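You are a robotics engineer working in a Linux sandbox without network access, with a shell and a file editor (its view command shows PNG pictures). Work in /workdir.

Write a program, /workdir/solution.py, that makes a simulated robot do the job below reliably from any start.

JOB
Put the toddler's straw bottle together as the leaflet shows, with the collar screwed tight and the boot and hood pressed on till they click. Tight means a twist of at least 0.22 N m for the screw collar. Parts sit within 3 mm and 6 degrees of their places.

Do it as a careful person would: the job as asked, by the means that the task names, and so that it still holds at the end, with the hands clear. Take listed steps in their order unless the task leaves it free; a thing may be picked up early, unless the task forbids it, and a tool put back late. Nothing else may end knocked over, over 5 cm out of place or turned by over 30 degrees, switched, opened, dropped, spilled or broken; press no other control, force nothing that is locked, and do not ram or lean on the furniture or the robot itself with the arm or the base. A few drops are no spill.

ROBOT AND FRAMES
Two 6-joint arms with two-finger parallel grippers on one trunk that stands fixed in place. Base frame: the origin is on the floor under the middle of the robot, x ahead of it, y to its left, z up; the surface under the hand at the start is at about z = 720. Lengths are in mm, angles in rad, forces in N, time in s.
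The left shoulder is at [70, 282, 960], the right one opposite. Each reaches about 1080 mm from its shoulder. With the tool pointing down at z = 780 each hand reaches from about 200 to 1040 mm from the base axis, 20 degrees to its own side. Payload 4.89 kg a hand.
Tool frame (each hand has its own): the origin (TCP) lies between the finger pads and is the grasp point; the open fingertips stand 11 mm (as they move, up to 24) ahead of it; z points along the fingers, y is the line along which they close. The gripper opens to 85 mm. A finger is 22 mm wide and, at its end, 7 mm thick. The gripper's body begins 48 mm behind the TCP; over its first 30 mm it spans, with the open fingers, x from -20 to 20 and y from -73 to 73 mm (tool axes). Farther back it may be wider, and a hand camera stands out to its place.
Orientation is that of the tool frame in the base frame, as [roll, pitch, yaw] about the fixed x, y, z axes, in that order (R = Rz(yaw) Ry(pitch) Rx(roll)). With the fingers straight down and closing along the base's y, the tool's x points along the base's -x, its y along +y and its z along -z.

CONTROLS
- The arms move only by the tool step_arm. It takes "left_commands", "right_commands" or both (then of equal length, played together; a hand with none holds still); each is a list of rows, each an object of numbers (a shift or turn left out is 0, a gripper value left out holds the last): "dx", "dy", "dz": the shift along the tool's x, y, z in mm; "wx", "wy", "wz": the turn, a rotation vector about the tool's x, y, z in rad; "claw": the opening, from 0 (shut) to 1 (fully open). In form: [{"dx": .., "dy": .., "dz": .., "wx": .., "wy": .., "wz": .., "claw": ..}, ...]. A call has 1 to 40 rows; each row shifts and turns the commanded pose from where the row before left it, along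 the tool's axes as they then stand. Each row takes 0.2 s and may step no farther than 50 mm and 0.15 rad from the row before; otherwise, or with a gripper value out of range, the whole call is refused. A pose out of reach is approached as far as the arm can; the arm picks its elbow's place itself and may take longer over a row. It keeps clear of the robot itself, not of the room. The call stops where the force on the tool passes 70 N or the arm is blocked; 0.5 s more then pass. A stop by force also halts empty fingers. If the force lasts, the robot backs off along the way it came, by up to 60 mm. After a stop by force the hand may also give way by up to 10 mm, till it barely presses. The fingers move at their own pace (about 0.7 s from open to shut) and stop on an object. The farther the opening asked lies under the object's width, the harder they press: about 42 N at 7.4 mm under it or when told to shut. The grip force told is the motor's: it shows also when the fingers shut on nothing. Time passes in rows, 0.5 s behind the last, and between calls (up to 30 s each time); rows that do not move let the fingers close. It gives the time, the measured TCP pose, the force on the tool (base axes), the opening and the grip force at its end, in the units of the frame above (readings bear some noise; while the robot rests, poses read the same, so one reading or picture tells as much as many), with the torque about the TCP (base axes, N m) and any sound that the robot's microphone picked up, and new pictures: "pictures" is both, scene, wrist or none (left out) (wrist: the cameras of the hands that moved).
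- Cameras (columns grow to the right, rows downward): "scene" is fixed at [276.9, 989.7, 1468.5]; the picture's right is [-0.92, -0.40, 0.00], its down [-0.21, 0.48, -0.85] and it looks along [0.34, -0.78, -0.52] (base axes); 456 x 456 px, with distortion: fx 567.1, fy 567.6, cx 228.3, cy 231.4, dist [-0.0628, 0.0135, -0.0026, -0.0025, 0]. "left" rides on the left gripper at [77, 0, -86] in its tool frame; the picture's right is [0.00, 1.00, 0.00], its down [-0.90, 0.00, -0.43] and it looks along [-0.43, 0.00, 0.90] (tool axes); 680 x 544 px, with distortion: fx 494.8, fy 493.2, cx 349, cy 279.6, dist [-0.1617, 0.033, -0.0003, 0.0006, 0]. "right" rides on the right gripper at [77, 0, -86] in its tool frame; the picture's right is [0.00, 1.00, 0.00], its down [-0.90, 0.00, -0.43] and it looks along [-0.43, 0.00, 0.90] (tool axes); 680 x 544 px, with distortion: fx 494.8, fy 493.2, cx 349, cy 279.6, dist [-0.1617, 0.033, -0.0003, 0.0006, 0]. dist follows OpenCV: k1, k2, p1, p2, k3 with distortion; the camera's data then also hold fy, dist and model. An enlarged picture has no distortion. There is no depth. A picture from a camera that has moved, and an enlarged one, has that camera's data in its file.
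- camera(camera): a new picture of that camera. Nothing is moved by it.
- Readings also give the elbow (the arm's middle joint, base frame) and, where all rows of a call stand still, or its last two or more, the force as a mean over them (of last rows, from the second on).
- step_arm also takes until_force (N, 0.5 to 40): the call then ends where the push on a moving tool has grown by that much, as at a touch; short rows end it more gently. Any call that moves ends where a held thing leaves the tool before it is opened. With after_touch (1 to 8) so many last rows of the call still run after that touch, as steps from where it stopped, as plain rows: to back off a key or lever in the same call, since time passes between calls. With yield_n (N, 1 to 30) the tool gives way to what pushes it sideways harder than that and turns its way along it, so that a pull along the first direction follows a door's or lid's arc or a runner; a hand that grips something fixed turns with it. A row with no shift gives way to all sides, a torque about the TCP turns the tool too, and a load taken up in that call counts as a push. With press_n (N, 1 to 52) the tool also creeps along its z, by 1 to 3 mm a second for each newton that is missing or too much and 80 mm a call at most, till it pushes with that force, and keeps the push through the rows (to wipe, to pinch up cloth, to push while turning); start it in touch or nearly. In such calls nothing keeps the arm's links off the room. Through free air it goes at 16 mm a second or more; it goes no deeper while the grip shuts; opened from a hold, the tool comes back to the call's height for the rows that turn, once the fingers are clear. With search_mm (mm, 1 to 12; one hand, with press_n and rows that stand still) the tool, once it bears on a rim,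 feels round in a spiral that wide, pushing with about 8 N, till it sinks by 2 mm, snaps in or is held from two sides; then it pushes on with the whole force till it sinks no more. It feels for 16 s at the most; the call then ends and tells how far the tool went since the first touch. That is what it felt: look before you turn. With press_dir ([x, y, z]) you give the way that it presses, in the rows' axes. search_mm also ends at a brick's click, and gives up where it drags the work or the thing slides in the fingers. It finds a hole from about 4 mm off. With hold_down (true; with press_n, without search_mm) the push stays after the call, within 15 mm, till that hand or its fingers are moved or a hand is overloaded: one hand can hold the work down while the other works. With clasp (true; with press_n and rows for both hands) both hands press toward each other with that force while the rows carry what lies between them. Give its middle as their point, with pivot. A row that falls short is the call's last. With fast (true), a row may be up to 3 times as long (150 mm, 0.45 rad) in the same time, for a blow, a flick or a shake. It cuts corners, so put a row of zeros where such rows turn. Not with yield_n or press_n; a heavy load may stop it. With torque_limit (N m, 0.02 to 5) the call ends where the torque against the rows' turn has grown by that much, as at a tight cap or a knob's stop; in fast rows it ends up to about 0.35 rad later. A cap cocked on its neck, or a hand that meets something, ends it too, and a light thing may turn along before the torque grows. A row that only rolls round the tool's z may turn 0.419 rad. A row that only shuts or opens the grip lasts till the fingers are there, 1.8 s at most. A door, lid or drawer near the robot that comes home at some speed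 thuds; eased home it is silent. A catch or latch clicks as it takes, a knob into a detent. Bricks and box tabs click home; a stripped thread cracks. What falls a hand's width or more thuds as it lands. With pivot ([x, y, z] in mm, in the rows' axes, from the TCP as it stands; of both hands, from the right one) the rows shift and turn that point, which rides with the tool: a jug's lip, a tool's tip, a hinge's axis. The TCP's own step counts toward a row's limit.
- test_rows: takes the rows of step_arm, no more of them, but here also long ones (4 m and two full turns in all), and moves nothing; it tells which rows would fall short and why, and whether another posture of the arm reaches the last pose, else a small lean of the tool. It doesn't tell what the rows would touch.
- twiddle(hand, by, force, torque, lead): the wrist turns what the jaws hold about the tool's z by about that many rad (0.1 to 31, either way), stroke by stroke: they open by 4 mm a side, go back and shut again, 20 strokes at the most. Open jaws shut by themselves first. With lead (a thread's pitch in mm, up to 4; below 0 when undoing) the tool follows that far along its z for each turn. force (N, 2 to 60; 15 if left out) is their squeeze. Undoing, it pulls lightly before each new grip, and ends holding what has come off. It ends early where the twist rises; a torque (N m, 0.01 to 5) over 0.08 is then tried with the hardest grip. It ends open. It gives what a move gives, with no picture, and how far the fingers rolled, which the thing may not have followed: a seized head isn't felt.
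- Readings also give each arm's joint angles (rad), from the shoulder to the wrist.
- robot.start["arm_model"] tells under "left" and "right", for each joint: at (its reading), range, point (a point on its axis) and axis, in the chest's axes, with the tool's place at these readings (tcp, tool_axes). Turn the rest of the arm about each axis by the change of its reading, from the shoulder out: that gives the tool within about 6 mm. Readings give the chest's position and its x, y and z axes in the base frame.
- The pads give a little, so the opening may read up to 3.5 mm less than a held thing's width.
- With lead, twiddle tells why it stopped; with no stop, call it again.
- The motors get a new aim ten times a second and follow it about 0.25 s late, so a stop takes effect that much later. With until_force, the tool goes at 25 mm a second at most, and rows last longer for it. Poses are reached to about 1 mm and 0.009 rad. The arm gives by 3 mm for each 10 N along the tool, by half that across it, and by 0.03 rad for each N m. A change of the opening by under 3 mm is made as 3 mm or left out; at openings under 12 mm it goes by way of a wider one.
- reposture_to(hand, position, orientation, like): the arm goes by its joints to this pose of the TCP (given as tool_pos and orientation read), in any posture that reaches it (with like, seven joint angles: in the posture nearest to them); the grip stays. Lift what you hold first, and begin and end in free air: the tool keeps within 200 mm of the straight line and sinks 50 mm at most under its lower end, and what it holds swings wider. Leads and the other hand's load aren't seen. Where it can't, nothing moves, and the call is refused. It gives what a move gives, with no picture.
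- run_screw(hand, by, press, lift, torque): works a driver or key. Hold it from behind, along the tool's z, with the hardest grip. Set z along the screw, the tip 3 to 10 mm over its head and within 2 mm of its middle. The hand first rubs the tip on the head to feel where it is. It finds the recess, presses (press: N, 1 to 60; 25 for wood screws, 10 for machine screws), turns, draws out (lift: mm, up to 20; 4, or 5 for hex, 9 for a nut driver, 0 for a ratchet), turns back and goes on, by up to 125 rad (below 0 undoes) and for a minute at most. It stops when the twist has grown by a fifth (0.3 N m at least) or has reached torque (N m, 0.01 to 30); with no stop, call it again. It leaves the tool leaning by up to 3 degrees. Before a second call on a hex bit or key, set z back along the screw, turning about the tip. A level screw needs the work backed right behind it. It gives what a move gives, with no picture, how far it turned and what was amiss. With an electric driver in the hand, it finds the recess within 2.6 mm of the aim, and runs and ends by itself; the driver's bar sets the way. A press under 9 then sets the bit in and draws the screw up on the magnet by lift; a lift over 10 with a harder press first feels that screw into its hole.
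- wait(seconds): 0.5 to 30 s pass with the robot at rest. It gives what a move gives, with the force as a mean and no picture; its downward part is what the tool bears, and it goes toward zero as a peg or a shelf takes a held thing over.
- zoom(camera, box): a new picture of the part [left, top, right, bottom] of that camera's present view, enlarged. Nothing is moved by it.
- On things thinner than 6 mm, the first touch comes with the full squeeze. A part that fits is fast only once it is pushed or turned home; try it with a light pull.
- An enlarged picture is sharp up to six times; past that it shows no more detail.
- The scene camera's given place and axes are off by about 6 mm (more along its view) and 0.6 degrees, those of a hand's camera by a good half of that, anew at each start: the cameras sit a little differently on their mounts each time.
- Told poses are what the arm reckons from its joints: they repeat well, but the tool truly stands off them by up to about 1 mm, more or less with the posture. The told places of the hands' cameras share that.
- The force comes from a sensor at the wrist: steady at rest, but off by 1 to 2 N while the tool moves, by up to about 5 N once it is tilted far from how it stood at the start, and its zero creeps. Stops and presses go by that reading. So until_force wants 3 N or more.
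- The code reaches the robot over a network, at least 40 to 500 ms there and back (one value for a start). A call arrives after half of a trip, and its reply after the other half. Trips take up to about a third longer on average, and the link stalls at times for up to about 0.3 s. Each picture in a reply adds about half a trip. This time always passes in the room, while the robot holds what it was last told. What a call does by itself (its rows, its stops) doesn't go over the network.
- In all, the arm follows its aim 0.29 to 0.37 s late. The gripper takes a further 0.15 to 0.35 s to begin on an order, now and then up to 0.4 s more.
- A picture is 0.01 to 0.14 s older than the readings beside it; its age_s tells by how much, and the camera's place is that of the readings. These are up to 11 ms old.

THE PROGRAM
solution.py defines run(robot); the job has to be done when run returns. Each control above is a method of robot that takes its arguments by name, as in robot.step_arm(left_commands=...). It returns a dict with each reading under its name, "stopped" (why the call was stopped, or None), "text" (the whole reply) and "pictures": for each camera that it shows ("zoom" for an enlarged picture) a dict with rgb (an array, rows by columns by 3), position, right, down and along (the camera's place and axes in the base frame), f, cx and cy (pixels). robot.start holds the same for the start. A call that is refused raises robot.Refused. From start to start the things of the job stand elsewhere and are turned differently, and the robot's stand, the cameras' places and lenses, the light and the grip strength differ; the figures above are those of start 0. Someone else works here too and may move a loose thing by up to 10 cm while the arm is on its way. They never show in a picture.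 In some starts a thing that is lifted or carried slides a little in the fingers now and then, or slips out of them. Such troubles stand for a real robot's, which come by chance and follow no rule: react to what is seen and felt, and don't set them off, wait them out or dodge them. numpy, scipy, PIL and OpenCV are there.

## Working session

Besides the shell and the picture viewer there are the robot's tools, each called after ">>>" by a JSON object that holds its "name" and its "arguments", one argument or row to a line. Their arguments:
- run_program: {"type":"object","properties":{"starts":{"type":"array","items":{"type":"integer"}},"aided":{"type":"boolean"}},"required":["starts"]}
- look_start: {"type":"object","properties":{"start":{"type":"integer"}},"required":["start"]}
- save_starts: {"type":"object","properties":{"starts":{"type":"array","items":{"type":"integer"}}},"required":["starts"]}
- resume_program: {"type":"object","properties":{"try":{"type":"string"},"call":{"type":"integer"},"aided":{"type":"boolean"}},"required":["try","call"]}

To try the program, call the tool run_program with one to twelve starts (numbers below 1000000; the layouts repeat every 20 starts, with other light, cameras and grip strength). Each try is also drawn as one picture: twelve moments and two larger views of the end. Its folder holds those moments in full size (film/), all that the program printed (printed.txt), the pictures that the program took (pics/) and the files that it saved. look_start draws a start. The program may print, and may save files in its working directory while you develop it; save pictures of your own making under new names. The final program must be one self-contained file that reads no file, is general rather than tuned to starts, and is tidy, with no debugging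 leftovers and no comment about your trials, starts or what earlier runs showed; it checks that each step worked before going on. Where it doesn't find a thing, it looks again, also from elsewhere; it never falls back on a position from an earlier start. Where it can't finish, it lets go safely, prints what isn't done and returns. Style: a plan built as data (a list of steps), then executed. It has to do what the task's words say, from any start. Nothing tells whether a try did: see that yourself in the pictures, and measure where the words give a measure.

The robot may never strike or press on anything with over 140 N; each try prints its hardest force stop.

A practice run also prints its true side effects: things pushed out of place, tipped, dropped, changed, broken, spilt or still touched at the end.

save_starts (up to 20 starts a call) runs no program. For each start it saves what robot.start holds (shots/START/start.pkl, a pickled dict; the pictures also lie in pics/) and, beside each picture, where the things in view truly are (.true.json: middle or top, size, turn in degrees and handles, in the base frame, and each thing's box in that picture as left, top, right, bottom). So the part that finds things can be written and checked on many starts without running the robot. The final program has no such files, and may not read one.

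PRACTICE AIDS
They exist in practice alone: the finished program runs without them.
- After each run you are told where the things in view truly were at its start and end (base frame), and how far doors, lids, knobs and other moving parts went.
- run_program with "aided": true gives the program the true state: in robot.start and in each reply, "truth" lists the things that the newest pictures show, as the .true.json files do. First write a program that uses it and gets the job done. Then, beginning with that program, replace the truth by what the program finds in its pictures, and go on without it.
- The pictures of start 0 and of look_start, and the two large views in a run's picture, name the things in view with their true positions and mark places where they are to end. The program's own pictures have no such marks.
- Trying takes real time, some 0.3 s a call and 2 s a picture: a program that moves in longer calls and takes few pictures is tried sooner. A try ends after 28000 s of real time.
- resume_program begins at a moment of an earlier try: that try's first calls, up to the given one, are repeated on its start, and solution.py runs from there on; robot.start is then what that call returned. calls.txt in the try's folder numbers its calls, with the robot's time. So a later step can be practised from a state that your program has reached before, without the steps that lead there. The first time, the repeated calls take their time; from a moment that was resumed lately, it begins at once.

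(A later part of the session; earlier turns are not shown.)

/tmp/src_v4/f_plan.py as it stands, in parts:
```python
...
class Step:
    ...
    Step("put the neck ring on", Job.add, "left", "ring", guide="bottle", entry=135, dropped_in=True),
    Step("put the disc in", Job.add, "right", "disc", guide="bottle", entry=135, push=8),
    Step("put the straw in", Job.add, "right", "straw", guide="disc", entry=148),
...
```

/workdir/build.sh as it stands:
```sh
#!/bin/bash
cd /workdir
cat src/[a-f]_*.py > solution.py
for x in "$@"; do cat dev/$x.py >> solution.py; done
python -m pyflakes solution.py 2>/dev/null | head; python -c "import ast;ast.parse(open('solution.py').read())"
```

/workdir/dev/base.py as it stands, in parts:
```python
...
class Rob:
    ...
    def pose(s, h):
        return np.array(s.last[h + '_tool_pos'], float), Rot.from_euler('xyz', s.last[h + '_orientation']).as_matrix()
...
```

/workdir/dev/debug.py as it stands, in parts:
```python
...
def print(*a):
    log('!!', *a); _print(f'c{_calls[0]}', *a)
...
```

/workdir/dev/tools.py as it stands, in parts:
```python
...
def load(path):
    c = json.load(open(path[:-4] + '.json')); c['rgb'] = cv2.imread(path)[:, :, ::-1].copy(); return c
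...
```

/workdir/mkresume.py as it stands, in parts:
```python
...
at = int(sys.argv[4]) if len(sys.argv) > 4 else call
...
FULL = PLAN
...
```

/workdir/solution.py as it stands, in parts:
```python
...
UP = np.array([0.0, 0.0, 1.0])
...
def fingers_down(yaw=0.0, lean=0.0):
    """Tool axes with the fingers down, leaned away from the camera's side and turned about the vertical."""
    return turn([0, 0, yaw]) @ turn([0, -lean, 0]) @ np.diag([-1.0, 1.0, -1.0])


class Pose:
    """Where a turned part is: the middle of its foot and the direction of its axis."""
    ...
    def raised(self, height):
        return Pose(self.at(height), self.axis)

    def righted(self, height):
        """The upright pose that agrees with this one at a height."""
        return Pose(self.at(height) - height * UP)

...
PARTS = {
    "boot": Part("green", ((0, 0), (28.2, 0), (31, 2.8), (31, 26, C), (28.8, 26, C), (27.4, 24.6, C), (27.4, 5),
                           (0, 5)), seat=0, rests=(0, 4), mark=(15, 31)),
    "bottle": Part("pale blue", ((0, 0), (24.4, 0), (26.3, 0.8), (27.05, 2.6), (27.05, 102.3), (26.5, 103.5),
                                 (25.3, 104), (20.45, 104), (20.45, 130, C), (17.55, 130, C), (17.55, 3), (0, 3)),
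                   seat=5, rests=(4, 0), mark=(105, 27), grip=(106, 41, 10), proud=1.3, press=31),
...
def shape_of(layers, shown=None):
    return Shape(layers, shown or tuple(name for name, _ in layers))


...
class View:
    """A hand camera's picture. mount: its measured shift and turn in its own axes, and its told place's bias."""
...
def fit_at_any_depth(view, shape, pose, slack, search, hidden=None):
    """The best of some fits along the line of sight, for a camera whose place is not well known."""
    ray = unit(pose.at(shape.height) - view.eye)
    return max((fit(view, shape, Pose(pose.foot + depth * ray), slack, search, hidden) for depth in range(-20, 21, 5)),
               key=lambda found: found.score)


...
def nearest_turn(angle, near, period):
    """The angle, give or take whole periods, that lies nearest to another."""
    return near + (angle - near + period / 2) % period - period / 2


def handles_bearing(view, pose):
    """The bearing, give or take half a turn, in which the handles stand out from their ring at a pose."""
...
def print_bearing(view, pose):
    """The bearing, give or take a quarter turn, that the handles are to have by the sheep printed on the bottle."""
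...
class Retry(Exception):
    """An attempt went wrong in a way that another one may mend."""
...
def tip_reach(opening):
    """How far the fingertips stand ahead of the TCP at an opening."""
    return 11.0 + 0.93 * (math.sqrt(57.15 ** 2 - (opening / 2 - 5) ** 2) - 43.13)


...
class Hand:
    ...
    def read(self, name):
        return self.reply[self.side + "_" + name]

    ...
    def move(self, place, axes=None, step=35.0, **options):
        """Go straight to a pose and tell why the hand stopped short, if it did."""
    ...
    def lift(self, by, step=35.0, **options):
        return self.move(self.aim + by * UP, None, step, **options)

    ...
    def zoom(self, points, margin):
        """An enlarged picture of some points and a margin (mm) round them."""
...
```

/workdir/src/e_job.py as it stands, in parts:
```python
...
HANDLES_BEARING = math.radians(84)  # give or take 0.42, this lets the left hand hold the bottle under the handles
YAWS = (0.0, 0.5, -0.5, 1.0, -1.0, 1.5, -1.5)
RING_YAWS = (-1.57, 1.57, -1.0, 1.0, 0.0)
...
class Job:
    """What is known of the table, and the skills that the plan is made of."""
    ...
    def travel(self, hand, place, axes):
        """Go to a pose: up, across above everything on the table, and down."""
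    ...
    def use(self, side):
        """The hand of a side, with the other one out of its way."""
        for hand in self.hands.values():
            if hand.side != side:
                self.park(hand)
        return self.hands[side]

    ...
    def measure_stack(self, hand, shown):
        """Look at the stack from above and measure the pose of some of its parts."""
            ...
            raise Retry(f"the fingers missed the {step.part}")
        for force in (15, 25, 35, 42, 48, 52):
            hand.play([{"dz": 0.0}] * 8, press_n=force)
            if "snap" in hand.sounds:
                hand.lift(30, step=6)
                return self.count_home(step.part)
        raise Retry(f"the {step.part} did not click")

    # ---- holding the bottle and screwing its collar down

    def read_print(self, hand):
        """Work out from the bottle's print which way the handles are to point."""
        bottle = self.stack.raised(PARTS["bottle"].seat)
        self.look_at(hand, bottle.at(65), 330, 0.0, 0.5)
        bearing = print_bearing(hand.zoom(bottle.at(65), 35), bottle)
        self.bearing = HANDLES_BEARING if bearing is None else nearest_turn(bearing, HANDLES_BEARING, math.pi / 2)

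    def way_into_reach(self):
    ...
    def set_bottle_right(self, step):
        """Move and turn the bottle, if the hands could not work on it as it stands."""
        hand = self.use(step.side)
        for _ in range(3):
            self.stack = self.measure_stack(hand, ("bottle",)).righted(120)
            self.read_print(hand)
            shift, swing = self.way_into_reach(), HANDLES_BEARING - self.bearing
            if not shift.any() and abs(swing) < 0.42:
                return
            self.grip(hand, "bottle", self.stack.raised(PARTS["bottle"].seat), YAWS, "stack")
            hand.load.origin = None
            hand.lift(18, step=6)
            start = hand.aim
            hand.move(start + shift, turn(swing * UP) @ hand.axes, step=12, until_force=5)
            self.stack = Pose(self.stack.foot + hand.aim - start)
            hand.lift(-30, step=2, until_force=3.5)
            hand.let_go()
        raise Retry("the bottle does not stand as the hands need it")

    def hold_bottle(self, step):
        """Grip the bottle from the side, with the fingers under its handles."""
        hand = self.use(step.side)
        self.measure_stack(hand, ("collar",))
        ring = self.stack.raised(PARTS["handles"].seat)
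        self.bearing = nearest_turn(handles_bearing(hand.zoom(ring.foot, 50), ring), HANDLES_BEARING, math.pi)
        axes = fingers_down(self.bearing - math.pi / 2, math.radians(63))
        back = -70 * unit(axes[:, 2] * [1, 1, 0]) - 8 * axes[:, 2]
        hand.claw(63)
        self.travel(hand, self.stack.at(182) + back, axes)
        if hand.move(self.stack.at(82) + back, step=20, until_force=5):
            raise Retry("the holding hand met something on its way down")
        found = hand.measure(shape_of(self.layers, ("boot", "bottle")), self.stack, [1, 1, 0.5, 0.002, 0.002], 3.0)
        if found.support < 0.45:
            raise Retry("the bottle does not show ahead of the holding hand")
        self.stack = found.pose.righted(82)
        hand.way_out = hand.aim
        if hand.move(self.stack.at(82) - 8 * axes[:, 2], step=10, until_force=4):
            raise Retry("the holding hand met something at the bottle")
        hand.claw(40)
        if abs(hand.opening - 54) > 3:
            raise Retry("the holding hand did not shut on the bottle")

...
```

```bash
cd /workdir; cp solution.py /tmp/solution_066.py; cp -r src /tmp/src_v5; python - <<'E'
p='src/e_job.py'; s=open(p).read()
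s=s.replace('''YAWS = (0.0, 0.5''','''NUDGE = 0.4  # the angle between the handles and the line of the open fingers when their sides touch them
YAWS = (0.0, 0.5''',1)
s=s.replace('''        self.bearing = HANDLES_BEARING if bearing is None else nearest_turn(bearing, HANDLES_BEARING, math.pi / 2)
''','''        if bearing is not None:
            self.bearing = nearest_turn(bearing, HANDLES_BEARING, math.pi / 2)

    def read_handles(self, hand):
        """Measure which way the handles point on the stack under the hand."""
        ring = self.stack.raised(PARTS["handles"].seat)
        return nearest_turn(handles_bearing(hand.zoom(ring.foot, 50), ring), HANDLES_BEARING, math.pi)
''')
s=s.replace('''            self.stack = Pose(self.stack.foot + hand.aim - start)
''','''            self.stack, self.bearing = Pose(self.stack.foot + hand.aim - start), HANDLES_BEARING
''')
s=s.replace('''    def hold_bottle(self, step):
''','''    def trim_handles(self, step):
        """Nudge the handles round with the sides of the open fingers till they are in line with the print."""
        hand = self.use(step.side)
        self.read_print(hand)
        for _ in range(3):
            self.stack = self.measure_stack(hand, ("bottle", "ring")).righted(120)
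            error = self.bearing - self.read_handles(hand)
            if abs(error) < 0.035 + 0.01 * self.attempt:
                return
            yaw = self.bearing - math.pi / 2 - math.copysign(NUDGE, error)
            beside = fingers_down(yaw - error - math.copysign(0.2, error))
            place = self.stack.at(PARTS["handles"].seat + tip_reach(hand.opening) - 2)
            self.travel(hand, place + 45 * UP, beside)
            if hand.move(place, step=8, until_force=4):
                raise Retry("the fingers met something on their way to the handles")
            hand.move(place, fingers_down(yaw), until_force=4)
            hand.move(place, beside)
            hand.lift(45, step=15)
        raise Retry("the handles do not come in line with the print")

    def hold_bottle(self, step):
''')
s=s.replace('''        ring = self.stack.raised(PARTS["handles"].seat)
        self.bearing = nearest_turn(handles_bearing(hand.zoom(ring.foot, 50), ring), HANDLES_BEARING, math.pi)
        axes = fingers_down(self.bearing - math.pi / 2, math.radians(63))
''','''        axes = fingers_down(self.read_handles(hand) - math.pi / 2, math.radians(63))
''')
s=s.replace("# ---- holding the bottle and screwing its collar down","# ---- turning the bottle and its handles, holding it and screwing its collar down")
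open(p,'w').write(s)
p='src/f_plan.py'; s=open(p).read()
s=s.replace('''    Step("put the disc in"''','''    Step("line the handles up with the bottle", Job.trim_handles, "left"),
    Step("put the disc in"''')
open(p,'w').write(s)
E
awk 'length>120' src/*.py; cat mkresume.py; cat dev/resume.py; grep "^==" runs/065_start153/log.txt; ls runs/065_start153/*.pkl
```

```text
import sys, pickle, numpy as np
run, call = sys.argv[1], int(sys.argv[2])
s = pickle.load(open(f'/workdir/runs/{run}/state_{call:04d}.pkl', 'rb'))
L = lambda a: None if a is None else [round(float(x), 6) for x in a]
idx = int(sys.argv[3]) if len(sys.argv) > 3 else s['index']
at = int(sys.argv[4]) if len(sys.argv) > 4 else call
last = sys.argv[5] if len(sys.argv) > 5 else ''
out = f'''
_calls[0] = {at}
_init = Job.__init__
def _resumed(self, robot):
    _init(self, robot)
    self.loose = {{k: Pose(*v) for k, v in {({k: (L(f), L(a)) for k, (f, a) in s['loose'].items()})}.items()}}
    self.layers = {s['layers']}
    self.stack = Pose({L(s['stack'])}); self.bearing = {float(s['bearing'])}
    for k, v in {({k: L(v) for k, v in s['mounts'].items()})}.items(): self.hands[k].mount = np.array(v)
Job.__init__ = _resumed
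FULL = PLAN
PLAN = PLAN[{idx}:{last}]
if {at != call}:
    _first = PLAN[0]
    def _again(self, step):
        self.attempt = max(self.attempt, 1); return _first.skill(self, step)
    import dataclasses
    PLAN = (dataclasses.replace(_first, skill=_again),) + PLAN[1:]
    FULL = FULL[:{idx}] + PLAN
'''
open('/workdir/dev/resume.py', 'w').write(out); print(s['layers'], idx)

_calls[0] = 134
_init = Job.__init__
def _resumed(self, robot):
    _init(self, robot)
    self.loose = {k: Pose(*v) for k, v in {'disc': ([643.216028, -153.916834, 724.278911], [0.004025, 0.001275, 0.999991]), 'straw': ([803.080316, -245.400843, 723.768686], [0.003529, 0.000378, 0.999994]), 'spout': ([642.451465, -244.35629, 723.611731], [0.002969, 0.001589, 0.999994]), 'collar': ([723.45351, -154.458981, 723.906703], [0.002431, 0.000129, 0.999997]), 'hood': ([805.810271, -160.075743, 723.83992], [-0.00073, 0.001546, 0.999999]), 'ring': ([679.393479, 133.441352, 731.157699], [-0.004019, -0.001011, 0.999991])}.items()}
    self.layers = (('boot', 0.0), ('bottle', 5), ('handles', 109.0))
    self.stack = Pose([741.013129, -36.584121, 719.779672]); self.bearing = 1.6220266254194113
    for k, v in {'left': [1.954716, -2.120259, -4.825494, -0.007239, -0.001159, 0.001777, -0.60791, 0.368773, -0.99994], 'right': [-3.969589, 0.750397, -8.481121, 0.006223, -0.005158, -0.00034, 1.35347, 0.176328, 0.21422]}.items(): self.hands[k].mount = np.array(v)
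Job.__init__ = _resumed
FULL = PLAN
PLAN = PLAN[8:9]
if False:
    _first = PLAN[0]
    def _again(self, step):
        self.attempt = max(self.attempt, 1); return _first.skill(self, step)
    import dataclasses
    PLAN = (dataclasses.replace(_first, skill=_again),) + PLAN[1:]
    FULL = FULL[:8] + PLAN
== gauge the right camera (call 2)
== find the lid's parts (call 27)
== gauge the left camera (call 35)
== find the body's parts (call 60)
== stand the bottle in the boot (call 66)
== press the boot on till it clicks (call 91)
== set the bottle right for both hands (call 101)
== put the handles on (call 107)
== put the neck ring on (call 136)
== put the disc in (call 182)
== put the straw in (call 209)
== put the spout on (call 233)
== put the collar on (call 258)
== hold the bottle (call 285)
== screw the collar tight (call 297)
== let the bottle go (call 354)
== put the hood on (call 359)
== press the hood on till it clicks (call 386)
== check the finished bottle (call 395)
runs/065_start153/state_0002.pkl
runs/065_start153/state_0027.pkl
runs/065_start153/state_0035.pkl
runs/065_start153/state_0060.pkl
runs/065_start153/state_0066.pkl
runs/065_start153/state_0091.pkl
runs/065_start153/state_0101.pkl
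runs/065_start153/state_0107.pkl
runs/065_start153/state_0136.pkl
runs/065_start153/state_0182.pkl
runs/065_start153/state_0209.pkl
runs/065_start153/state_0233.pkl
runs/065_start153/state_0258.pkl
runs/065_start153/state_0285.pkl
runs/065_start153/state_0297.pkl
runs/065_start153/state_0354.pkl
runs/065_start153/state_0359.pkl
runs/065_start153/state_0386.pkl
runs/065_start153/state_0395.pkl
```

```bash
cd /workdir; python mkresume.py 065_start153 182 9 182 10; cat > dev/x6.py <<'E'

_rp = Job.read_print
_rh = Job.read_handles
def _rh2(self, hand):
    r = _rh(self, hand); _print(f'   target {math.degrees(self.bearing):.1f} is {math.degrees(r):.1f} stack {self.stack.foot}'); return r
Job.read_handles = _rh2
def _many(self, step):
    hand = self.use(step.side)
    for off in (0, 8, -4, -14, 0, 5, 0, -5, 0):
        _rp(self, hand); base = self.bearing; self.bearing = base + math.radians(off)
        _print(f'print {math.degrees(base):.1f} off {off}')
        Job.read_print = lambda self, hand: None
        try: Job.trim_handles(self, step)
        except Retry as e: _print(e)
import dataclasses
PLAN = (dataclasses.replace(PLAN[0], skill=_many),); FULL = PLAN
E
./build.sh debug resume x6
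```

```text
(('boot', 0.0), ('bottle', 5), ('handles', 109.0), ('ring', 115.0)) 9
```

>>> {"name": "resume_program", "arguments": {
  "try": "065_start153",
  "call": 182
}}

```text
start 153: the program ran to its end; ended at 502 s after 181 calls; force stops 0; side effects: none; picture: runs/068_start153/film.png
truly, at the start (base frame, mm): bottle boot middle [704.0, -21.0, 733.0], turned 38.0 degrees; handle ring middle [813.0, 208.0, 760.0], turned -82.0 degrees; neck ring middle [694.0, 157.0, 734.0], turned 8.0 degrees; straw disc middle [657.0, -168.0, 736.0], turned 3.0 degrees; valve straw middle [822.0, -249.0, 795.0], turned 3.0 degrees; drinking spout middle [663.0, -258.0, 745.0], turned 3.0 degrees; toddler bottle middle [681.0, 251.0, 789.0], turned -82.0 degrees; screw collar middle [737.0, -164.0, 740.0], turned 3.0 degrees; spout hood middle [819.0, -164.0, 745.0], turned 3.0 degrees; straw bottle tray middle [747.0, 209.0, 756.0], turned -82.0 degrees; straw bottle leaflet middle [998.0, 107.0, 853.0], turned -90.0 degrees; lid parts tray middle [740.0, -208.0, 742.0], turned -87.0 degrees
truly, at the end (base frame, mm): bottle boot middle [704.0, -22.0, 733.0], turned 37.0 degrees; handle ring middle [703.0, -22.0, 803.0], turned -83.0 degrees; neck ring middle [703.0, -22.0, 837.0], turned 10.0 degrees; straw disc middle [657.0, -168.0, 736.0], turned 3.0 degrees; valve straw middle [822.0, -249.0, 795.0], turned 3.0 degrees; drinking spout middle [663.0, -258.0, 745.0], turned 3.0 degrees; toddler bottle middle [704.0, -22.0, 790.0], turned -82.0 degrees; screw collar middle [737.0, -164.0, 740.0], turned 3.0 degrees; spout hood middle [819.0, -164.0, 745.0], turned 3.0 degrees
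print 97.0 off 0
   target 97.0 is 96.2 stack [703.01 -22.23 722.4 ]
print 96.6 off 8
   target 104.6 is 96.3 stack [702.82 -22.05 722.59]
   target 104.6 is 105.1 stack [702.91 -22.17 722.59]
print 97.1 off -4
   target 93.1 is 105.1 stack [703.02 -22.1  722.34]
   target 93.1 is 92.4 stack [703.52 -21.94 721.99]
print 98.3 off -14
   target 84.3 is 92.3 stack [703.29 -22.11 722.  ]
   target 84.3 is 83.8 stack [703.54 -22.08 721.61]
print 96.8 off 0
   target 96.8 is 83.9 stack [703.4  -22.01 721.52]
   target 96.8 is 96.5 stack [703.33 -22.12 722.2 ]
print 98.2 off 5
   target 103.2 is 96.4 stack [703.32 -22.24 722.24]
   target 103.2 is 102.9 stack [702.8  -22.29 722.54]
print 96.9 off 0
   target 96.9 is 102.9 stack [703.06 -22.14 722.8 ]
   target 96.9 is 96.5 stack [703.04 -21.72 722.53]
print 98.5 off -5
   target 93.5 is 96.5 stack [702.88 -21.92 722.23]
   target 93.5 is 92.5 stack [703.33 -21.88 722.15]
print 97.6 off 0
   target 97.6 is 92.6 stack [703.27 -21.91 722.38]
   target 97.6 is 97.0 stack [702.99 -22.09 722.88]
c360 The bottle is put together.
```

```bash
cd /workdir; python - <<'E'
p='src/e_job.py'; s=open(p).read()
old='''        self.read_print(hand)
        for _ in range(3):
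            self.stack = self.measure_stack(hand, ("bottle", "ring")).righted(120)
            error = self.bearing - self.read_handles(hand)
'''
new='''        for _ in range(3):
            neck = self.measure_stack(hand, ("bottle", "ring")).at(120)
            self.stack = Pose(np.r_[neck[:2], self.stack.foot[2]])
            bearing = self.read_handles(hand)
            self.read_print(hand)
            error = self.bearing - bearing
'''
assert old in s or new in s
open(p,'w').write(s.replace(old,new))
E
./build.sh; awk 'length>120' solution.py; grep -n "development\|pickle\|open(\|_print(" solution.py | grep -v read_print; sed -n '/def read_print/,/def way_into/p;/def trim_handles/,/hand.claw(63)/p' solution.py
```

```text
    def read_print(self, hand):
        """Work out from the bottle's print which way the handles are to point."""
        bottle = self.stack.raised(PARTS["bottle"].seat)
        self.look_at(hand, bottle.at(65), 330, 0.0, 0.5)
        bearing = print_bearing(hand.zoom(bottle.at(65), 35), bottle)
        if bearing is not None:
            self.bearing = nearest_turn(bearing, HANDLES_BEARING, math.pi / 2)

    def read_handles(self, hand):
        """Measure which way the handles point on the stack under the hand."""
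        ring = self.stack.raised(PARTS["handles"].seat)
        return nearest_turn(handles_bearing(hand.zoom(ring.foot, 50), ring), HANDLES_BEARING, math.pi)

    def way_into_reach(self):
    def trim_handles(self, step):
        """Nudge the handles round with the sides of the open fingers till they are in line with the print."""
        hand = self.use(step.side)
        for _ in range(3):
            neck = self.measure_stack(hand, ("bottle", "ring")).at(120)
            self.stack = Pose(np.r_[neck[:2], self.stack.foot[2]])
            bearing = self.read_handles(hand)
            self.read_print(hand)
            error = self.bearing - bearing
            if abs(error) < 0.035 + 0.01 * self.attempt:
                return
            yaw = self.bearing - math.pi / 2 - math.copysign(NUDGE, error)
            beside = fingers_down(yaw - error - math.copysign(0.2, error))
            place = self.stack.at(PARTS["handles"].seat + tip_reach(hand.opening) - 2)
            self.travel(hand, place + 45 * UP, beside)
            if hand.move(place, step=8, until_force=4):
                raise Retry("the fingers met something on their way to the handles")
            hand.move(place, fingers_down(yaw), until_force=4)
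            hand.move(place, beside)
            hand.lift(45, step=15)
        raise Retry("the handles do not come in line with the print")

    def hold_bottle(self, step):
        """Grip the bottle from the side, with the fingers under its handles."""
        hand = self.use(step.side)
        self.measure_stack(hand, ("collar",))
        axes = fingers_down(self.read_handles(hand) - math.pi / 2, math.radians(63))
        back = -70 * unit(axes[:, 2] * [1, 1, 0]) - 8 * axes[:, 2]
        hand.claw(63)
```

>>> {"name": "run_program", "arguments": {
  "starts": [212,208,209,211,217,206,200,207,213,204,205,215]
}}

```text
start 212: the program ran to its end; ended at 671 s after 405 calls; force stops 0; side effects: none; picture: runs/069_start212/film.png
truly, at the start (base frame, mm): bottle boot middle [597.0, 79.0, 733.0], turned 151.0 degrees; handle ring middle [766.0, 291.0, 760.0], turned -77.0 degrees; neck ring middle [652.0, 228.0, 734.0], turned 13.0 degrees; straw disc middle [616.0, -75.0, 736.0], turned 3.0 degrees; valve straw middle [781.0, -156.0, 795.0], turned 3.0 degrees; drinking spout middle [621.0, -164.0, 745.0], turned 3.0 degrees; toddler bottle middle [631.0, 321.0, 789.0], turned -77.0 degrees; screw collar middle [696.0, -70.0, 740.0], turned 3.0 degrees; spout hood middle [778.0, -71.0, 745.0], turned 3.0 degrees; lid parts tray middle [698.0, -115.0, 742.0], turned -87.0 degrees; straw bottle tray middle [700.0, 286.0, 756.0], turned -77.0 degrees
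truly, at the end (base frame, mm): bottle boot middle [598.0, 79.0, 733.0], turned 151.0 degrees; handle ring middle [598.0, 78.0, 803.0], turned -78.0 degrees; neck ring middle [598.0, 79.0, 837.0], turned 11.0 degrees; straw disc middle [598.0, 79.0, 856.0], turned 4.0 degrees; toddler bottle middle [598.0, 79.0, 790.0], turned -77.0 degrees; screw collar middle [598.0, 79.0, 855.0], turned -4.0 degrees; spout hood middle [598.0, 79.0, 887.0], turned 3.0 degrees; straw bottle tray middle [700.0, 286.0, 756.0], turned -77.0 degrees
The bottle is put together.

start 208: the program ran to its end; ended at 631 s after 407 calls; force stops 0; side effects: none; picture: runs/069_start208/film.png
truly, at the start (base frame, mm): bottle boot middle [740.0, -37.0, 733.0], turned 74.0 degrees; handle ring middle [800.0, 179.0, 760.0], turned -85.0 degrees; neck ring middle [679.0, 134.0, 734.0], turned 5.0 degrees; straw disc middle [644.0, -153.0, 736.0], turned 0.0 degrees; valve straw middle [803.0, -245.0, 795.0], turned 0.0 degrees; drinking spout middle [644.0, -243.0, 745.0], turned 0.0 degrees; toddler bottle middle [671.0, 228.0, 789.0], turned -85.0 degrees; screw collar middle [724.0, -154.0, 740.0], turned 0.0 degrees; spout hood middle [806.0, -160.0, 745.0], turned 0.0 degrees; straw bottle tray middle [735.0, 183.0, 756.0], turned -85.0 degrees; lid parts tray middle [724.0, -199.0, 742.0], turned -90.0 degrees; straw bottle leaflet middle [988.0, 35.0, 853.0], turned -92.0 degrees
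truly, at the end (base frame, mm): bottle boot middle [742.0, -37.0, 733.0], turned 73.0 degrees; handle ring middle [743.0, -36.0, 803.0], turned -85.0 degrees; neck ring middle [742.0, -36.0, 837.0], turned 5.0 degrees; toddler bottle middle [742.0, -37.0, 790.0], turned -85.0 degrees; screw collar middle [742.0, -37.0, 855.0], turned -7.0 degrees; spout hood middle [742.0, -37.0, 887.0], turned 8.0 degrees
The bottle is put together.

start 209: the program ran to its end; ended at 771 s after 430 calls; force stops 0; side effects: none; picture: runs/069_start209/film.png
truly, at the start (base frame, mm): bottle boot middle [743.0, 102.0, 733.0], turned 152.0 degrees; handle ring middle [846.0, 318.0, 760.0], turned -85.0 degrees; neck ring middle [725.0, 272.0, 734.0], turned 5.0 degrees; straw disc middle [707.0, -35.0, 736.0], turned -2.0 degrees; valve straw middle [864.0, -130.0, 795.0], turned -2.0 degrees; drinking spout middle [704.0, -125.0, 745.0], turned -2.0 degrees; toddler bottle middle [717.0, 367.0, 789.0], turned -85.0 degrees; screw collar middle [787.0, -37.0, 740.0], turned -2.0 degrees; spout hood middle [869.0, -45.0, 745.0], turned -2.0 degrees; straw bottle tray middle [781.0, 322.0, 756.0], turned -85.0 degrees; lid parts tray middle [785.0, -82.0, 742.0], turned -92.0 degrees
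truly, at the end (base frame, mm): bottle boot middle [714.0, 93.0, 733.0], turned 144.0 degrees; handle ring middle [713.0, 94.0, 803.0], turned -100.0 degrees; neck ring middle [713.0, 93.0, 837.0], turned -3.0 degrees; straw disc middle [714.0, 93.0, 855.0], turned -2.0 degrees; drinking spout middle [714.0, 94.0, 879.0], turned -5.0 degrees; toddler bottle middle [714.0, 93.0, 790.0], turned -93.0 degrees; screw collar middle [714.0, 93.0, 855.0], turned -16.0 degrees; spout hood middle [714.0, 93.0, 886.0], turned -2.0 degrees
The bottle is put together.

start 211: the program ran to its end; ended at 643 s after 409 calls; force stops 0; side effects: none; picture: runs/069_start211/film.png
truly, at the start (base frame, mm): bottle boot middle [643.0, -21.0, 733.0], turned 45.0 degrees; handle ring middle [822.0, 181.0, 760.0], turned -85.0 degrees; neck ring middle [701.0, 134.0, 734.0], turned 5.0 degrees; straw disc middle [669.0, -146.0, 736.0], turned 0.0 degrees; valve straw middle [828.0, -236.0, 795.0], turned 0.0 degrees; drinking spout middle [668.0, -236.0, 745.0], turned 0.0 degrees; toddler bottle middle [692.0, 229.0, 789.0], turned -85.0 degrees; screw collar middle [749.0, -146.0, 740.0], turned 0.0 degrees; spout hood middle [831.0, -151.0, 745.0], turned 0.0 degrees; lid parts tray middle [749.0, -191.0, 742.0], turned -90.0 degrees; straw bottle tray middle [756.0, 185.0, 756.0], turned -85.0 degrees; straw bottle leaflet middle [1010.0, 0.0, 853.0], turned -90.0 degrees
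truly, at the end (base frame, mm): bottle boot middle [644.0, -21.0, 733.0], turned 43.0 degrees; handle ring middle [644.0, -21.0, 803.0], turned -83.0 degrees; neck ring middle [644.0, -21.0, 837.0], turned 6.0 degrees; straw disc middle [644.0, -21.0, 855.0], turned -4.0 degrees; toddler bottle middle [644.0, -21.0, 790.0], turned -86.0 degrees; screw collar middle [644.0, -21.0, 855.0], turned -8.0 degrees; spout hood middle [644.0, -21.0, 886.0], turned 4.0 degrees
The bottle is put together.

start 217: the program ran to its end; ended at 652 s after 405 calls; force stops 0; side effects: none; picture: runs/069_start217/film.png
truly, at the start (base frame, mm): bottle boot middle [727.0, 10.0, 733.0], turned 11.0 degrees; handle ring middle [835.0, 195.0, 760.0], turned -89.0 degrees; neck ring middle [710.0, 158.0, 734.0], turned 1.0 degrees; straw disc middle [654.0, -120.0, 736.0], turned -9.0 degrees; valve straw middle [798.0, -235.0, 795.0], turned -9.0 degrees; drinking spout middle [640.0, -209.0, 745.0], turned -9.0 degrees; toddler bottle middle [709.0, 253.0, 789.0], turned -89.0 degrees; screw collar middle [733.0, -133.0, 740.0], turned -9.0 degrees; spout hood middle [814.0, -151.0, 745.0], turned -9.0 degrees; straw bottle tray middle [770.0, 204.0, 756.0], turned -89.0 degrees; lid parts tray middle [726.0, -177.0, 742.0], turned -99.0 degrees
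truly, at the end (base frame, mm): bottle boot middle [728.0, 9.0, 733.0], turned 10.0 degrees; handle ring middle [727.0, 8.0, 803.0], turned -90.0 degrees; neck ring middle [728.0, 9.0, 837.0], turned 1.0 degrees; straw disc middle [727.0, 9.0, 856.0], turned -9.0 degrees; toddler bottle middle [728.0, 9.0, 790.0], turned -89.0 degrees; screw collar middle [728.0, 9.0, 855.0], turned -16.0 degrees; spout hood middle [728.0, 9.0, 887.0], turned -10.0 degrees
The bottle is put together.

start 206: the program ran to its end; ended at 707 s after 422 calls; force stops 0; side effects: none; picture: runs/069_start206/film.png
truly, at the start (base frame, mm): bottle boot middle [644.0, 69.0, 733.0], turned 115.0 degrees; handle ring middle [802.0, 257.0, 760.0], turned -86.0 degrees; neck ring middle [680.0, 213.0, 734.0], turned 4.0 degrees; straw disc middle [665.0, -96.0, 736.0], turned 0.0 degrees; valve straw middle [825.0, -187.0, 795.0], turned 0.0 degrees; drinking spout middle [665.0, -186.0, 745.0], turned 0.0 degrees; toddler bottle middle [672.0, 307.0, 789.0], turned -86.0 degrees; screw collar middle [745.0, -96.0, 740.0], turned 0.0 degrees; spout hood middle [827.0, -102.0, 745.0], turned 0.0 degrees; straw bottle tray middle [736.0, 262.0, 756.0], turned -86.0 degrees; lid parts tray middle [745.0, -141.0, 742.0], turned -90.0 degrees
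truly, at the end (base frame, mm): bottle boot middle [646.0, 70.0, 733.0], turned 115.0 degrees; handle ring middle [645.0, 70.0, 803.0], turned -89.0 degrees; neck ring middle [646.0, 70.0, 837.0], turned 1.0 degrees; straw disc middle [645.0, 70.0, 855.0], turned 4.0 degrees; toddler bottle middle [646.0, 70.0, 790.0], turned -85.0 degrees; screw collar middle [646.0, 70.0, 855.0], turned -6.0 degrees; spout hood middle [646.0, 70.0, 886.0], turned 0.0 degrees
Trouble with the step 'put the disc in': the fingers did not shut on the disc.
The bottle is put together.

start 200: the program ran to its end; ended at 645 s after 400 calls; force stops 0; side effects: none; picture: runs/069_start200/film.png
truly, at the start (base frame, mm): bottle boot middle [654.0, 79.0, 733.0], turned 163.0 degrees; handle ring middle [830.0, 258.0, 760.0], turned -85.0 degrees; neck ring middle [708.0, 212.0, 734.0], turned 5.0 degrees; straw disc middle [660.0, -79.0, 736.0], turned -4.0 degrees; valve straw middle [814.0, -179.0, 795.0], turned -4.0 degrees; drinking spout middle [654.0, -169.0, 745.0], turned -4.0 degrees; toddler bottle middle [700.0, 307.0, 789.0], turned -85.0 degrees; screw collar middle [740.0, -84.0, 740.0], turned -4.0 degrees; spout hood middle [821.0, -95.0, 745.0], turned -4.0 degrees; lid parts tray middle [737.0, -129.0, 742.0], turned -94.0 degrees; straw bottle tray middle [764.0, 262.0, 756.0], turned -85.0 degrees
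truly, at the end (base frame, mm): bottle boot middle [654.0, 77.0, 733.0], turned 163.0 degrees; handle ring middle [653.0, 77.0, 803.0], turned -86.0 degrees; neck ring middle [653.0, 77.0, 837.0], turned 6.0 degrees; straw disc middle [654.0, 77.0, 856.0], turned -6.0 degrees; toddler bottle middle [654.0, 77.0, 790.0], turned -85.0 degrees; screw collar middle [654.0, 77.0, 855.0], turned -10.0 degrees; spout hood middle [654.0, 77.0, 887.0], turned -8.0 degrees
The bottle is put together.

start 207: the program ran to its end; ended at 620 s after 420 calls; force stops 0; side effects: none; picture: runs/069_start207/film.png
truly, at the start (base frame, mm): bottle boot middle [730.0, 126.0, 733.0], turned -113.0 degrees; handle ring middle [840.0, 312.0, 760.0], turned -79.0 degrees; neck ring middle [724.0, 254.0, 734.0], turned 11.0 degrees; straw disc middle [691.0, -45.0, 736.0], turned -2.0 degrees; valve straw middle [848.0, -140.0, 795.0], turned -2.0 degrees; drinking spout middle [688.0, -135.0, 745.0], turned -2.0 degrees; toddler bottle middle [706.0, 347.0, 789.0], turned -79.0 degrees; screw collar middle [771.0, -48.0, 740.0], turned -2.0 degrees; spout hood middle [853.0, -55.0, 745.0], turned -2.0 degrees; straw bottle tray middle [774.0, 310.0, 756.0], turned -79.0 degrees; lid parts tray middle [770.0, -93.0, 742.0], turned -92.0 degrees
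truly, at the end (base frame, mm): bottle boot middle [708.0, 104.0, 733.0], turned -132.0 degrees; handle ring middle [708.0, 104.0, 803.0], turned -92.0 degrees; neck ring middle [708.0, 104.0, 837.0], turned 16.0 degrees; straw disc middle [708.0, 105.0, 855.0], turned 1.0 degrees; drinking spout middle [708.0, 105.0, 879.0], turned 6.0 degrees; toddler bottle middle [709.0, 104.0, 790.0], turned -98.0 degrees; screw collar middle [709.0, 104.0, 855.0], turned -11.0 degrees; spout hood middle [709.0, 104.0, 886.0], turned -7.0 degrees
The bottle is put together.

start 213: the program ran to its end; ended at 571 s after 408 calls; force stops 0; side effects: none; picture: runs/069_start213/film.png
truly, at the start (base frame, mm): bottle boot middle [704.0, -21.0, 733.0], turned 38.0 degrees; handle ring middle [813.0, 208.0, 760.0], turned -82.0 degrees; neck ring middle [694.0, 157.0, 734.0], turned 8.0 degrees; straw disc middle [657.0, -168.0, 736.0], turned 3.0 degrees; valve straw middle [822.0, -249.0, 795.0], turned 3.0 degrees; drinking spout middle [663.0, -258.0, 745.0], turned 3.0 degrees; toddler bottle middle [681.0, 251.0, 789.0], turned -82.0 degrees; screw collar middle [737.0, -164.0, 740.0], turned 3.0 degrees; spout hood middle [819.0, -164.0, 745.0], turned 3.0 degrees; lid parts tray middle [740.0, -208.0, 742.0], turned -87.0 degrees; straw bottle tray middle [747.0, 209.0, 756.0], turned -82.0 degrees
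truly, at the end (base frame, mm): bottle boot middle [705.0, -19.0, 733.0], turned 37.0 degrees; handle ring middle [705.0, -20.0, 803.0], turned -80.0 degrees; neck ring middle [705.0, -19.0, 837.0], turned 5.0 degrees; toddler bottle middle [705.0, -19.0, 790.0], turned -83.0 degrees; screw collar middle [705.0, -19.0, 855.0], turned -3.0 degrees; spout hood middle [705.0, -19.0, 886.0], turned 3.0 degrees
The bottle is put together.

start 204: the program ran to its end; ended at 582 s after 406 calls; force stops 0; side effects: none; picture: runs/069_start204/film.png
truly, at the start (base frame, mm): bottle boot middle [613.0, 139.0, 733.0], turned -169.0 degrees; handle ring middle [765.0, 297.0, 760.0], turned -92.0 degrees; neck ring middle [639.0, 266.0, 734.0], turned -2.0 degrees; straw disc middle [615.0, -68.0, 736.0], turned 0.0 degrees; valve straw middle [775.0, -159.0, 795.0], turned 0.0 degrees; drinking spout middle [615.0, -158.0, 745.0], turned 0.0 degrees; toddler bottle middle [642.0, 361.0, 789.0], turned -92.0 degrees; screw collar middle [695.0, -68.0, 740.0], turned 0.0 degrees; spout hood middle [777.0, -74.0, 745.0], turned 0.0 degrees; straw bottle tray middle [700.0, 309.0, 756.0], turned -92.0 degrees; lid parts tray middle [695.0, -113.0, 742.0], turned -90.0 degrees
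truly, at the end (base frame, mm): bottle boot middle [615.0, 138.0, 733.0], turned -169.0 degrees; handle ring middle [615.0, 138.0, 803.0], turned -93.0 degrees; neck ring middle [615.0, 138.0, 837.0], turned 1.0 degrees; straw disc middle [614.0, 138.0, 856.0], turned -1.0 degrees; toddler bottle middle [615.0, 138.0, 790.0], turned -92.0 degrees; screw collar middle [615.0, 138.0, 855.0], turned -6.0 degrees; spout hood middle [615.0, 138.0, 887.0], turned 0.0 degrees; straw bottle tray middle [700.0, 309.0, 756.0], turned -92.0 degrees
The bottle is put together.

start 205: the program ran to its end; ended at 645 s after 436 calls; force stops 0; side effects: none; picture: runs/069_start205/film.png
truly, at the start (base frame, mm): bottle boot middle [694.0, 55.0, 733.0], turned 82.0 degrees; handle ring middle [868.0, 248.0, 760.0], turned -94.0 degrees; neck ring middle [741.0, 221.0, 734.0], turned -4.0 degrees; straw disc middle [717.0, -99.0, 736.0], turned -3.0 degrees; valve straw middle [873.0, -196.0, 795.0], turned -3.0 degrees; drinking spout middle [713.0, -189.0, 745.0], turned -3.0 degrees; toddler bottle middle [748.0, 316.0, 789.0], turned -94.0 degrees; screw collar middle [797.0, -103.0, 740.0], turned -3.0 degrees; spout hood middle [879.0, -111.0, 745.0], turned -3.0 degrees; straw bottle tray middle [804.0, 262.0, 756.0], turned -94.0 degrees; lid parts tray middle [795.0, -148.0, 742.0], turned -93.0 degrees
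truly, at the end (base frame, mm): bottle boot middle [695.0, 55.0, 733.0], turned 81.0 degrees; handle ring middle [695.0, 54.0, 803.0], turned -95.0 degrees; neck ring middle [696.0, 55.0, 837.0], turned -4.0 degrees; straw disc middle [696.0, 55.0, 855.0], turned -2.0 degrees; toddler bottle middle [695.0, 55.0, 790.0], turned -94.0 degrees; screw collar middle [695.0, 55.0, 855.0], turned -10.0 degrees; spout hood middle [695.0, 55.0, 886.0], turned -3.0 degrees
The bottle is put together.

start 215: the program ran to its end; ended at 729 s after 421 calls; force stops 0; side effects: none; picture: runs/069_start215/film.png
truly, at the start (base frame, mm): bottle boot middle [743.0, 33.0, 733.0], turned 166.0 degrees; handle ring middle [879.0, 262.0, 760.0], turned -85.0 degrees; neck ring middle [758.0, 216.0, 734.0], turned 5.0 degrees; straw disc middle [714.0, -117.0, 736.0], turned -2.0 degrees; valve straw middle [871.0, -213.0, 795.0], turned -2.0 degrees; drinking spout middle [711.0, -207.0, 745.0], turned -2.0 degrees; toddler bottle middle [749.0, 311.0, 789.0], turned -85.0 degrees; screw collar middle [794.0, -120.0, 740.0], turned -2.0 degrees; spout hood middle [876.0, -128.0, 745.0], turned -2.0 degrees; lid parts tray middle [792.0, -165.0, 742.0], turned -92.0 degrees; straw bottle tray middle [813.0, 266.0, 756.0], turned -85.0 degrees
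truly, at the end (base frame, mm): bottle boot middle [742.0, 32.0, 733.0], turned 165.0 degrees; handle ring middle [741.0, 32.0, 803.0], turned -86.0 degrees; neck ring middle [742.0, 33.0, 837.0], turned 2.0 degrees; straw disc middle [742.0, 32.0, 856.0], turned -2.0 degrees; toddler bottle middle [742.0, 32.0, 790.0], turned -85.0 degrees; screw collar middle [742.0, 32.0, 855.0], turned -17.0 degrees; spout hood middle [742.0, 32.0, 887.0], turned -2.0 degrees
Trouble with the step 'put the collar on': the fingers did not shut on the collar.
The bottle is put together.
```

```bash
cd /workdir; cp solution.py /tmp/solution_069.py; cat > /tmp/hb.py <<'E'
import sys,glob,json,math,numpy as np,cv2
import importlib.util
spec=importlib.util.spec_from_file_location('S','/tmp/solution_069.py'); S=importlib.util.module_from_spec(spec); sys.modules['S']=S; spec.loader.exec_module(S)
T={212:(598,79,-78,-77),208:(742,-37,-85,-85),209:(714,93,-100,-93),211:(644,-21,-83,-86),217:(728,9,-90,-89),206:(646,70,-89,-85),200:(654,77,-86,-85),207:(709,104,-92,-98),213:(705,-19,-80,-83),204:(615,138,-93,-92),205:(695,55,-95,-94),215:(742,32,-86,-85)}
def view(f):
    d=json.load(open(f)); d['rgb']=cv2.imread(f[:-4]+'png')[:,:,::-1]; return S.View(d)
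L=(('boot',0.0),('bottle',5),('handles',109),('ring',115))
sh2=S.shape_of(L,('bottle','ring'))
sh3=S.shape_of(L+(('disc',123),('spout',138),('collar',127)),('collar','spout'))
sh4=S.shape_of(L+(('disc',123),('spout',138),('collar',119),('hood',145)),('collar','hood'))
shp=S.shape_of(L[:2],('bottle','boot'))
def one(k):
    x,y,h,b=T[k]; d=glob.glob(f'runs/069_start{k}')[0]; out=[]
    for f in sorted(glob.glob(d+'/pics/*zoom.json')):
        j=json.load(open(f)); p=np.array(j['position']); n=int(f.split('/')[-1][:3])
        if n<125 or abs(p[1]-y)>8: continue
        r=np.hypot(p[0]-x,p[1]-y)
        if 240<r<290 and 960<p[2]<1000:
            v=view(f); q=S.fit_at_any_depth(v,shp,S.Pose([x,y,720]),[5,5,1,.003,.003],8.0)
            a=S.print_bearing(v,q.pose.raised(5)); out.append(f"{n}P:{'--' if a is None else '%+.1f'%(math.degrees(S.nearest_turn(a,math.radians(b),math.pi/2))-b)}"); continue
        if not(65<r<90): continue
        if 1005<p[2]<1018 and n>195: s,t=sh2,'R'
        elif 1050<p[2]<1059: s,t=sh3,'C'
        elif 1062<p[2]<1072: s,t=sh4,'H'
        else: continue
        v=view(f); q=S.fit_at_any_depth(v,s,S.Pose([x,y,720]),[5,5,5,.003,.003],6.0)
        if q.score<.7: continue
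        try: a=math.degrees(S.nearest_turn(S.handles_bearing(v,q.pose.raised(109)),math.radians(b),math.pi))-b
        except S.Retry: continue
        out.append(f"{n}{t}:{a:+.1f}")
    return f"{k} end {h-b:+d}  "+' '.join(out)
from multiprocessing import Pool
with Pool(4) as P: print('\n'.join(P.map(one,sorted(T))))
E
python /tmp/hb.py
```

```text
200 end -1  129P:-0.7 214R:-2.3 215R:-2.3 218P:-0.8
204 end -1  127P:-1.1 215R:-2.2 216R:-2.2 219P:-1.0 336C:-0.0 337C:-0.0
205 end -1  127P:-1.2 216R:+3.5 217R:+3.5 220P:-1.2 233R:-1.5 234R:-1.5 237P:-1.1
206 end -4  131P:-1.0 220R:-2.1 221R:-2.0 224P:-1.0 356C:-3.7 357C:-3.8
207 end +6  148P:+1.0 232R:+2.0 233R:+2.0 236P:+1.0
208 end +0  129P:-0.7 215R:-1.7 216R:-1.7 220P:-0.8 334C:-0.2 335C:-0.2
209 end -7  151P:-2.8 236R:-3.6 237R:-3.6 240P:-3.0
211 end +3  129P:+2.8 216R:+1.9 217R:+1.9 221P:+2.3 338C:+3.0 339C:+2.9
212 end -1  131P:+0.6 215R:-0.1 216R:-0.1 220P:+0.3 296R:+0.3 336C:-1.6 337C:-1.6
213 end +3  125P:+1.1 216R:+1.2 217R:+1.2 220P:+0.9 335C:+2.1 336C:+2.0
215 end -1  130P:+0.0 216R:-2.0 217R:-2.1 221P:-0.3 353C:-1.0 354C:-0.9
217 end -1  130P:-1.2 216R:-0.6 217R:-0.7 220P:-0.9
```

```bash
cd /workdir; cat > /tmp/hb2.py <<'E'
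exec(open('/tmp/hb.py').read().split('def one')[0])
for k in (207,209):
    x,y,h,b=T[k]; d=glob.glob(f'runs/069_start{k}')[0]; print(k)
    for f in sorted(glob.glob(d+'/pics/*zoom.json')):
        j=json.load(open(f)); p=np.array(j['position']); n=int(f.split('/')[-1][:3])
        if n<230: continue
        r=np.hypot(p[0]-x,p[1]-y); s=''
        if r<130 and p[2]>950:
            v=view(f); q=max((S.fit_at_any_depth(v,s,S.Pose([x,y,720]),[5,5,5,.003,.003],6.0) for s in (sh2,sh3,sh4)),key=lambda q:q.support)
            try: s='%.2f %+.1f'%(q.support,math.degrees(S.nearest_turn(S.handles_bearing(v,q.pose.raised(109)),math.radians(b),math.pi))-b)
            except S.Retry: s='%.2f -'%q.support
        print('  ',n,np.round(p-[x,y,0]),s)
E
python /tmp/hb2.py
```

```text
207
   232 [ -76.    0. 1010.] 0.83 +2.0
   233 [ -76.    0. 1010.] 0.81 +2.0
   236 [-266.   -0.  981.] 
   242 [ -96. -148.  911.] 
   254 [ -45.  -29. 1030.] 0.82 +4.0
   255 [ -45.  -29. 1030.] 0.76 +3.1
   259 [-68. -36. 993.] 0.65 -
   260 [-68. -36. 993.] 0.73 +2.3
   267 [ -66.  -37. 1027.] 0.67 +2.3
   270 [  62. -245. 1028.] 
   280 [ -66.  -13. 1161.] 0.67 -
   281 [ -65.  -14. 1161.] 0.73 +1.6
   284 [-7.700e+01 -1.000e+00  1.121e+03] 0.62 +2.5
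   285 [-7.700e+01 -1.000e+00  1.121e+03] 0.73 -
   293 [-7.600e+01 -1.000e+00  1.039e+03] 0.62 -
   298 [ -98. -240.  927.] 
   307 [-5.200e+01 -1.000e+00  1.049e+03] 0.51 +1.7
   308 [-5.200e+01 -1.000e+00  1.049e+03] 0.66 +1.9
   312 [ -80.    2. 1007.] 0.57 +1.9
   313 [ -80.    2. 1007.] 0.63 +2.0
   320 [ -76.   -0. 1060.] 0.67 +1.7
   324 [ -15. -151.  919.] 
   334 [-5.300e+01 -1.000e+00  1.067e+03] 0.52 +1.6
   335 [-5.300e+01 -1.000e+00  1.067e+03] 0.72 +2.0
   338 [-7.900e+01 -1.000e+00  1.027e+03] 0.61 +1.6
   339 [-7.900e+01 -1.000e+00  1.027e+03] 0.59 +1.9
   347 [-7.70e+01 -1.00e+00  1.06e+03] 0.85 +7.8
   351 [-7.600e+01  1.000e+00  1.059e+03] 0.82 +7.8
   352 [-7.700e+01  1.000e+00  1.059e+03] 0.83 +7.8
   357 [-188.    2.  776.] 
   364 [ -7. -79. 964.] 0.87 -
   374 [ -6. -77. 964.] 0.82 -
   384 [ -6. -77. 962.] 0.85 -
   393 [ -6. -77. 960.] 0.83 -
   403 [ -6. -77. 959.] 0.81 -
   431 [  68. -160.  931.] 
   441 [ -53.   -4. 1072.] 0.67 +8.4
   442 [ -53.   -4. 1072.] 0.77 +8.2
   445 [-7.800e+01 -1.000e+00  1.033e+03] 0.45 -
   446 [-7.800e+01 -1.000e+00  1.033e+03] 0.64 -
   453 [-7.600e+01 -1.000e+00  1.069e+03] 0.82 -
   456 [-7.700e+01 -1.000e+00  1.068e+03] 0.81 -
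   466 [ -77.   -2. 1066.] 0.94 -
209
   230 [-1.000e+00  7.600e+01  1.012e+03] 0.88 -
   236 [-7.70e+01  1.00e+00  1.01e+03] 0.86 -3.6
   237 [-7.70e+01  1.00e+00  1.01e+03] 0.86 -3.6
   240 [-268.    0.  982.] 
   246 [ -84. -128.  912.] 
   258 [ -27.  -45. 1033.] 0.89 -3.1
   259 [ -27.  -45. 1033.] 0.82 -2.8
   262 [-40. -67. 992.] 0.67 -
   263 [-40. -67. 992.] 0.68 -
   271 [ -40.  -65. 1027.] 0.73 -
   274 [  74. -224. 1027.] 
   284 [ -65.  -13. 1161.] 0.56 -
   285 [ -65.  -13. 1161.] 0.75 -3.6
   288 [ -76.   -2. 1121.] 0.53 -2.8
   289 [ -76.   -2. 1121.] 0.72 -
   297 [ -74.   -0. 1038.] 0.67 -
   301 [ -86. -217.  929.] 
   311 [-5.100e+01  1.000e+00  1.048e+03] 0.55 -3.0
   312 [-5.100e+01  1.000e+00  1.048e+03] 0.75 -3.3
   315 [ -79.    0. 1009.] 0.51 -3.4
   316 [ -79.    0. 1009.] 0.59 -3.4
   323 [-7.50e+01  1.00e+00  1.06e+03] 0.60 -3.6
   328 [  -3. -129.  917.] 
   332 [ -30. -150. 1158.] 
   335 [ -69. -193.  919.] 
   345 [ -52.    0. 1066.] 0.54 -3.1
   346 [ -52.    0. 1067.] 0.73 -3.2
   349 [ -77.   -0. 1027.] 0.57 -3.3
   350 [ -77.   -0. 1027.] 0.64 -3.3
   358 [ -76.   -0. 1060.] 0.82 -6.9
   363 [-7.80e+01  1.00e+00  1.06e+03] 0.82 -7.6
   364 [ -78.    2. 1060.] 0.82 -7.6
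   369 [-186.   35.  776.] 
   376 [ -5. -76. 964.] 0.93 -
   385 [ -5. -76. 964.] 0.87 -
   395 [ -5. -77. 961.] 0.87 -
   405 [ -5. -77. 960.] 0.88 -
   414 [ -5. -76. 957.] 0.69 -
   445 [  79. -137.  929.] 
   454 [ -52.   -0. 1069.] 0.65 -4.3
   455 [-5.100e+01 -1.000e+00  1.069e+03] 0.76 -4.6
   458 [ -77.    0. 1029.] 0.50 -
   459 [ -77.    0. 1029.] 0.60 -
   467 [ -75.    0. 1068.] 0.93 -
   470 [ -77.    0. 1066.] 0.83 -
   479 [ -77.    0. 1065.] 0.98 -
```

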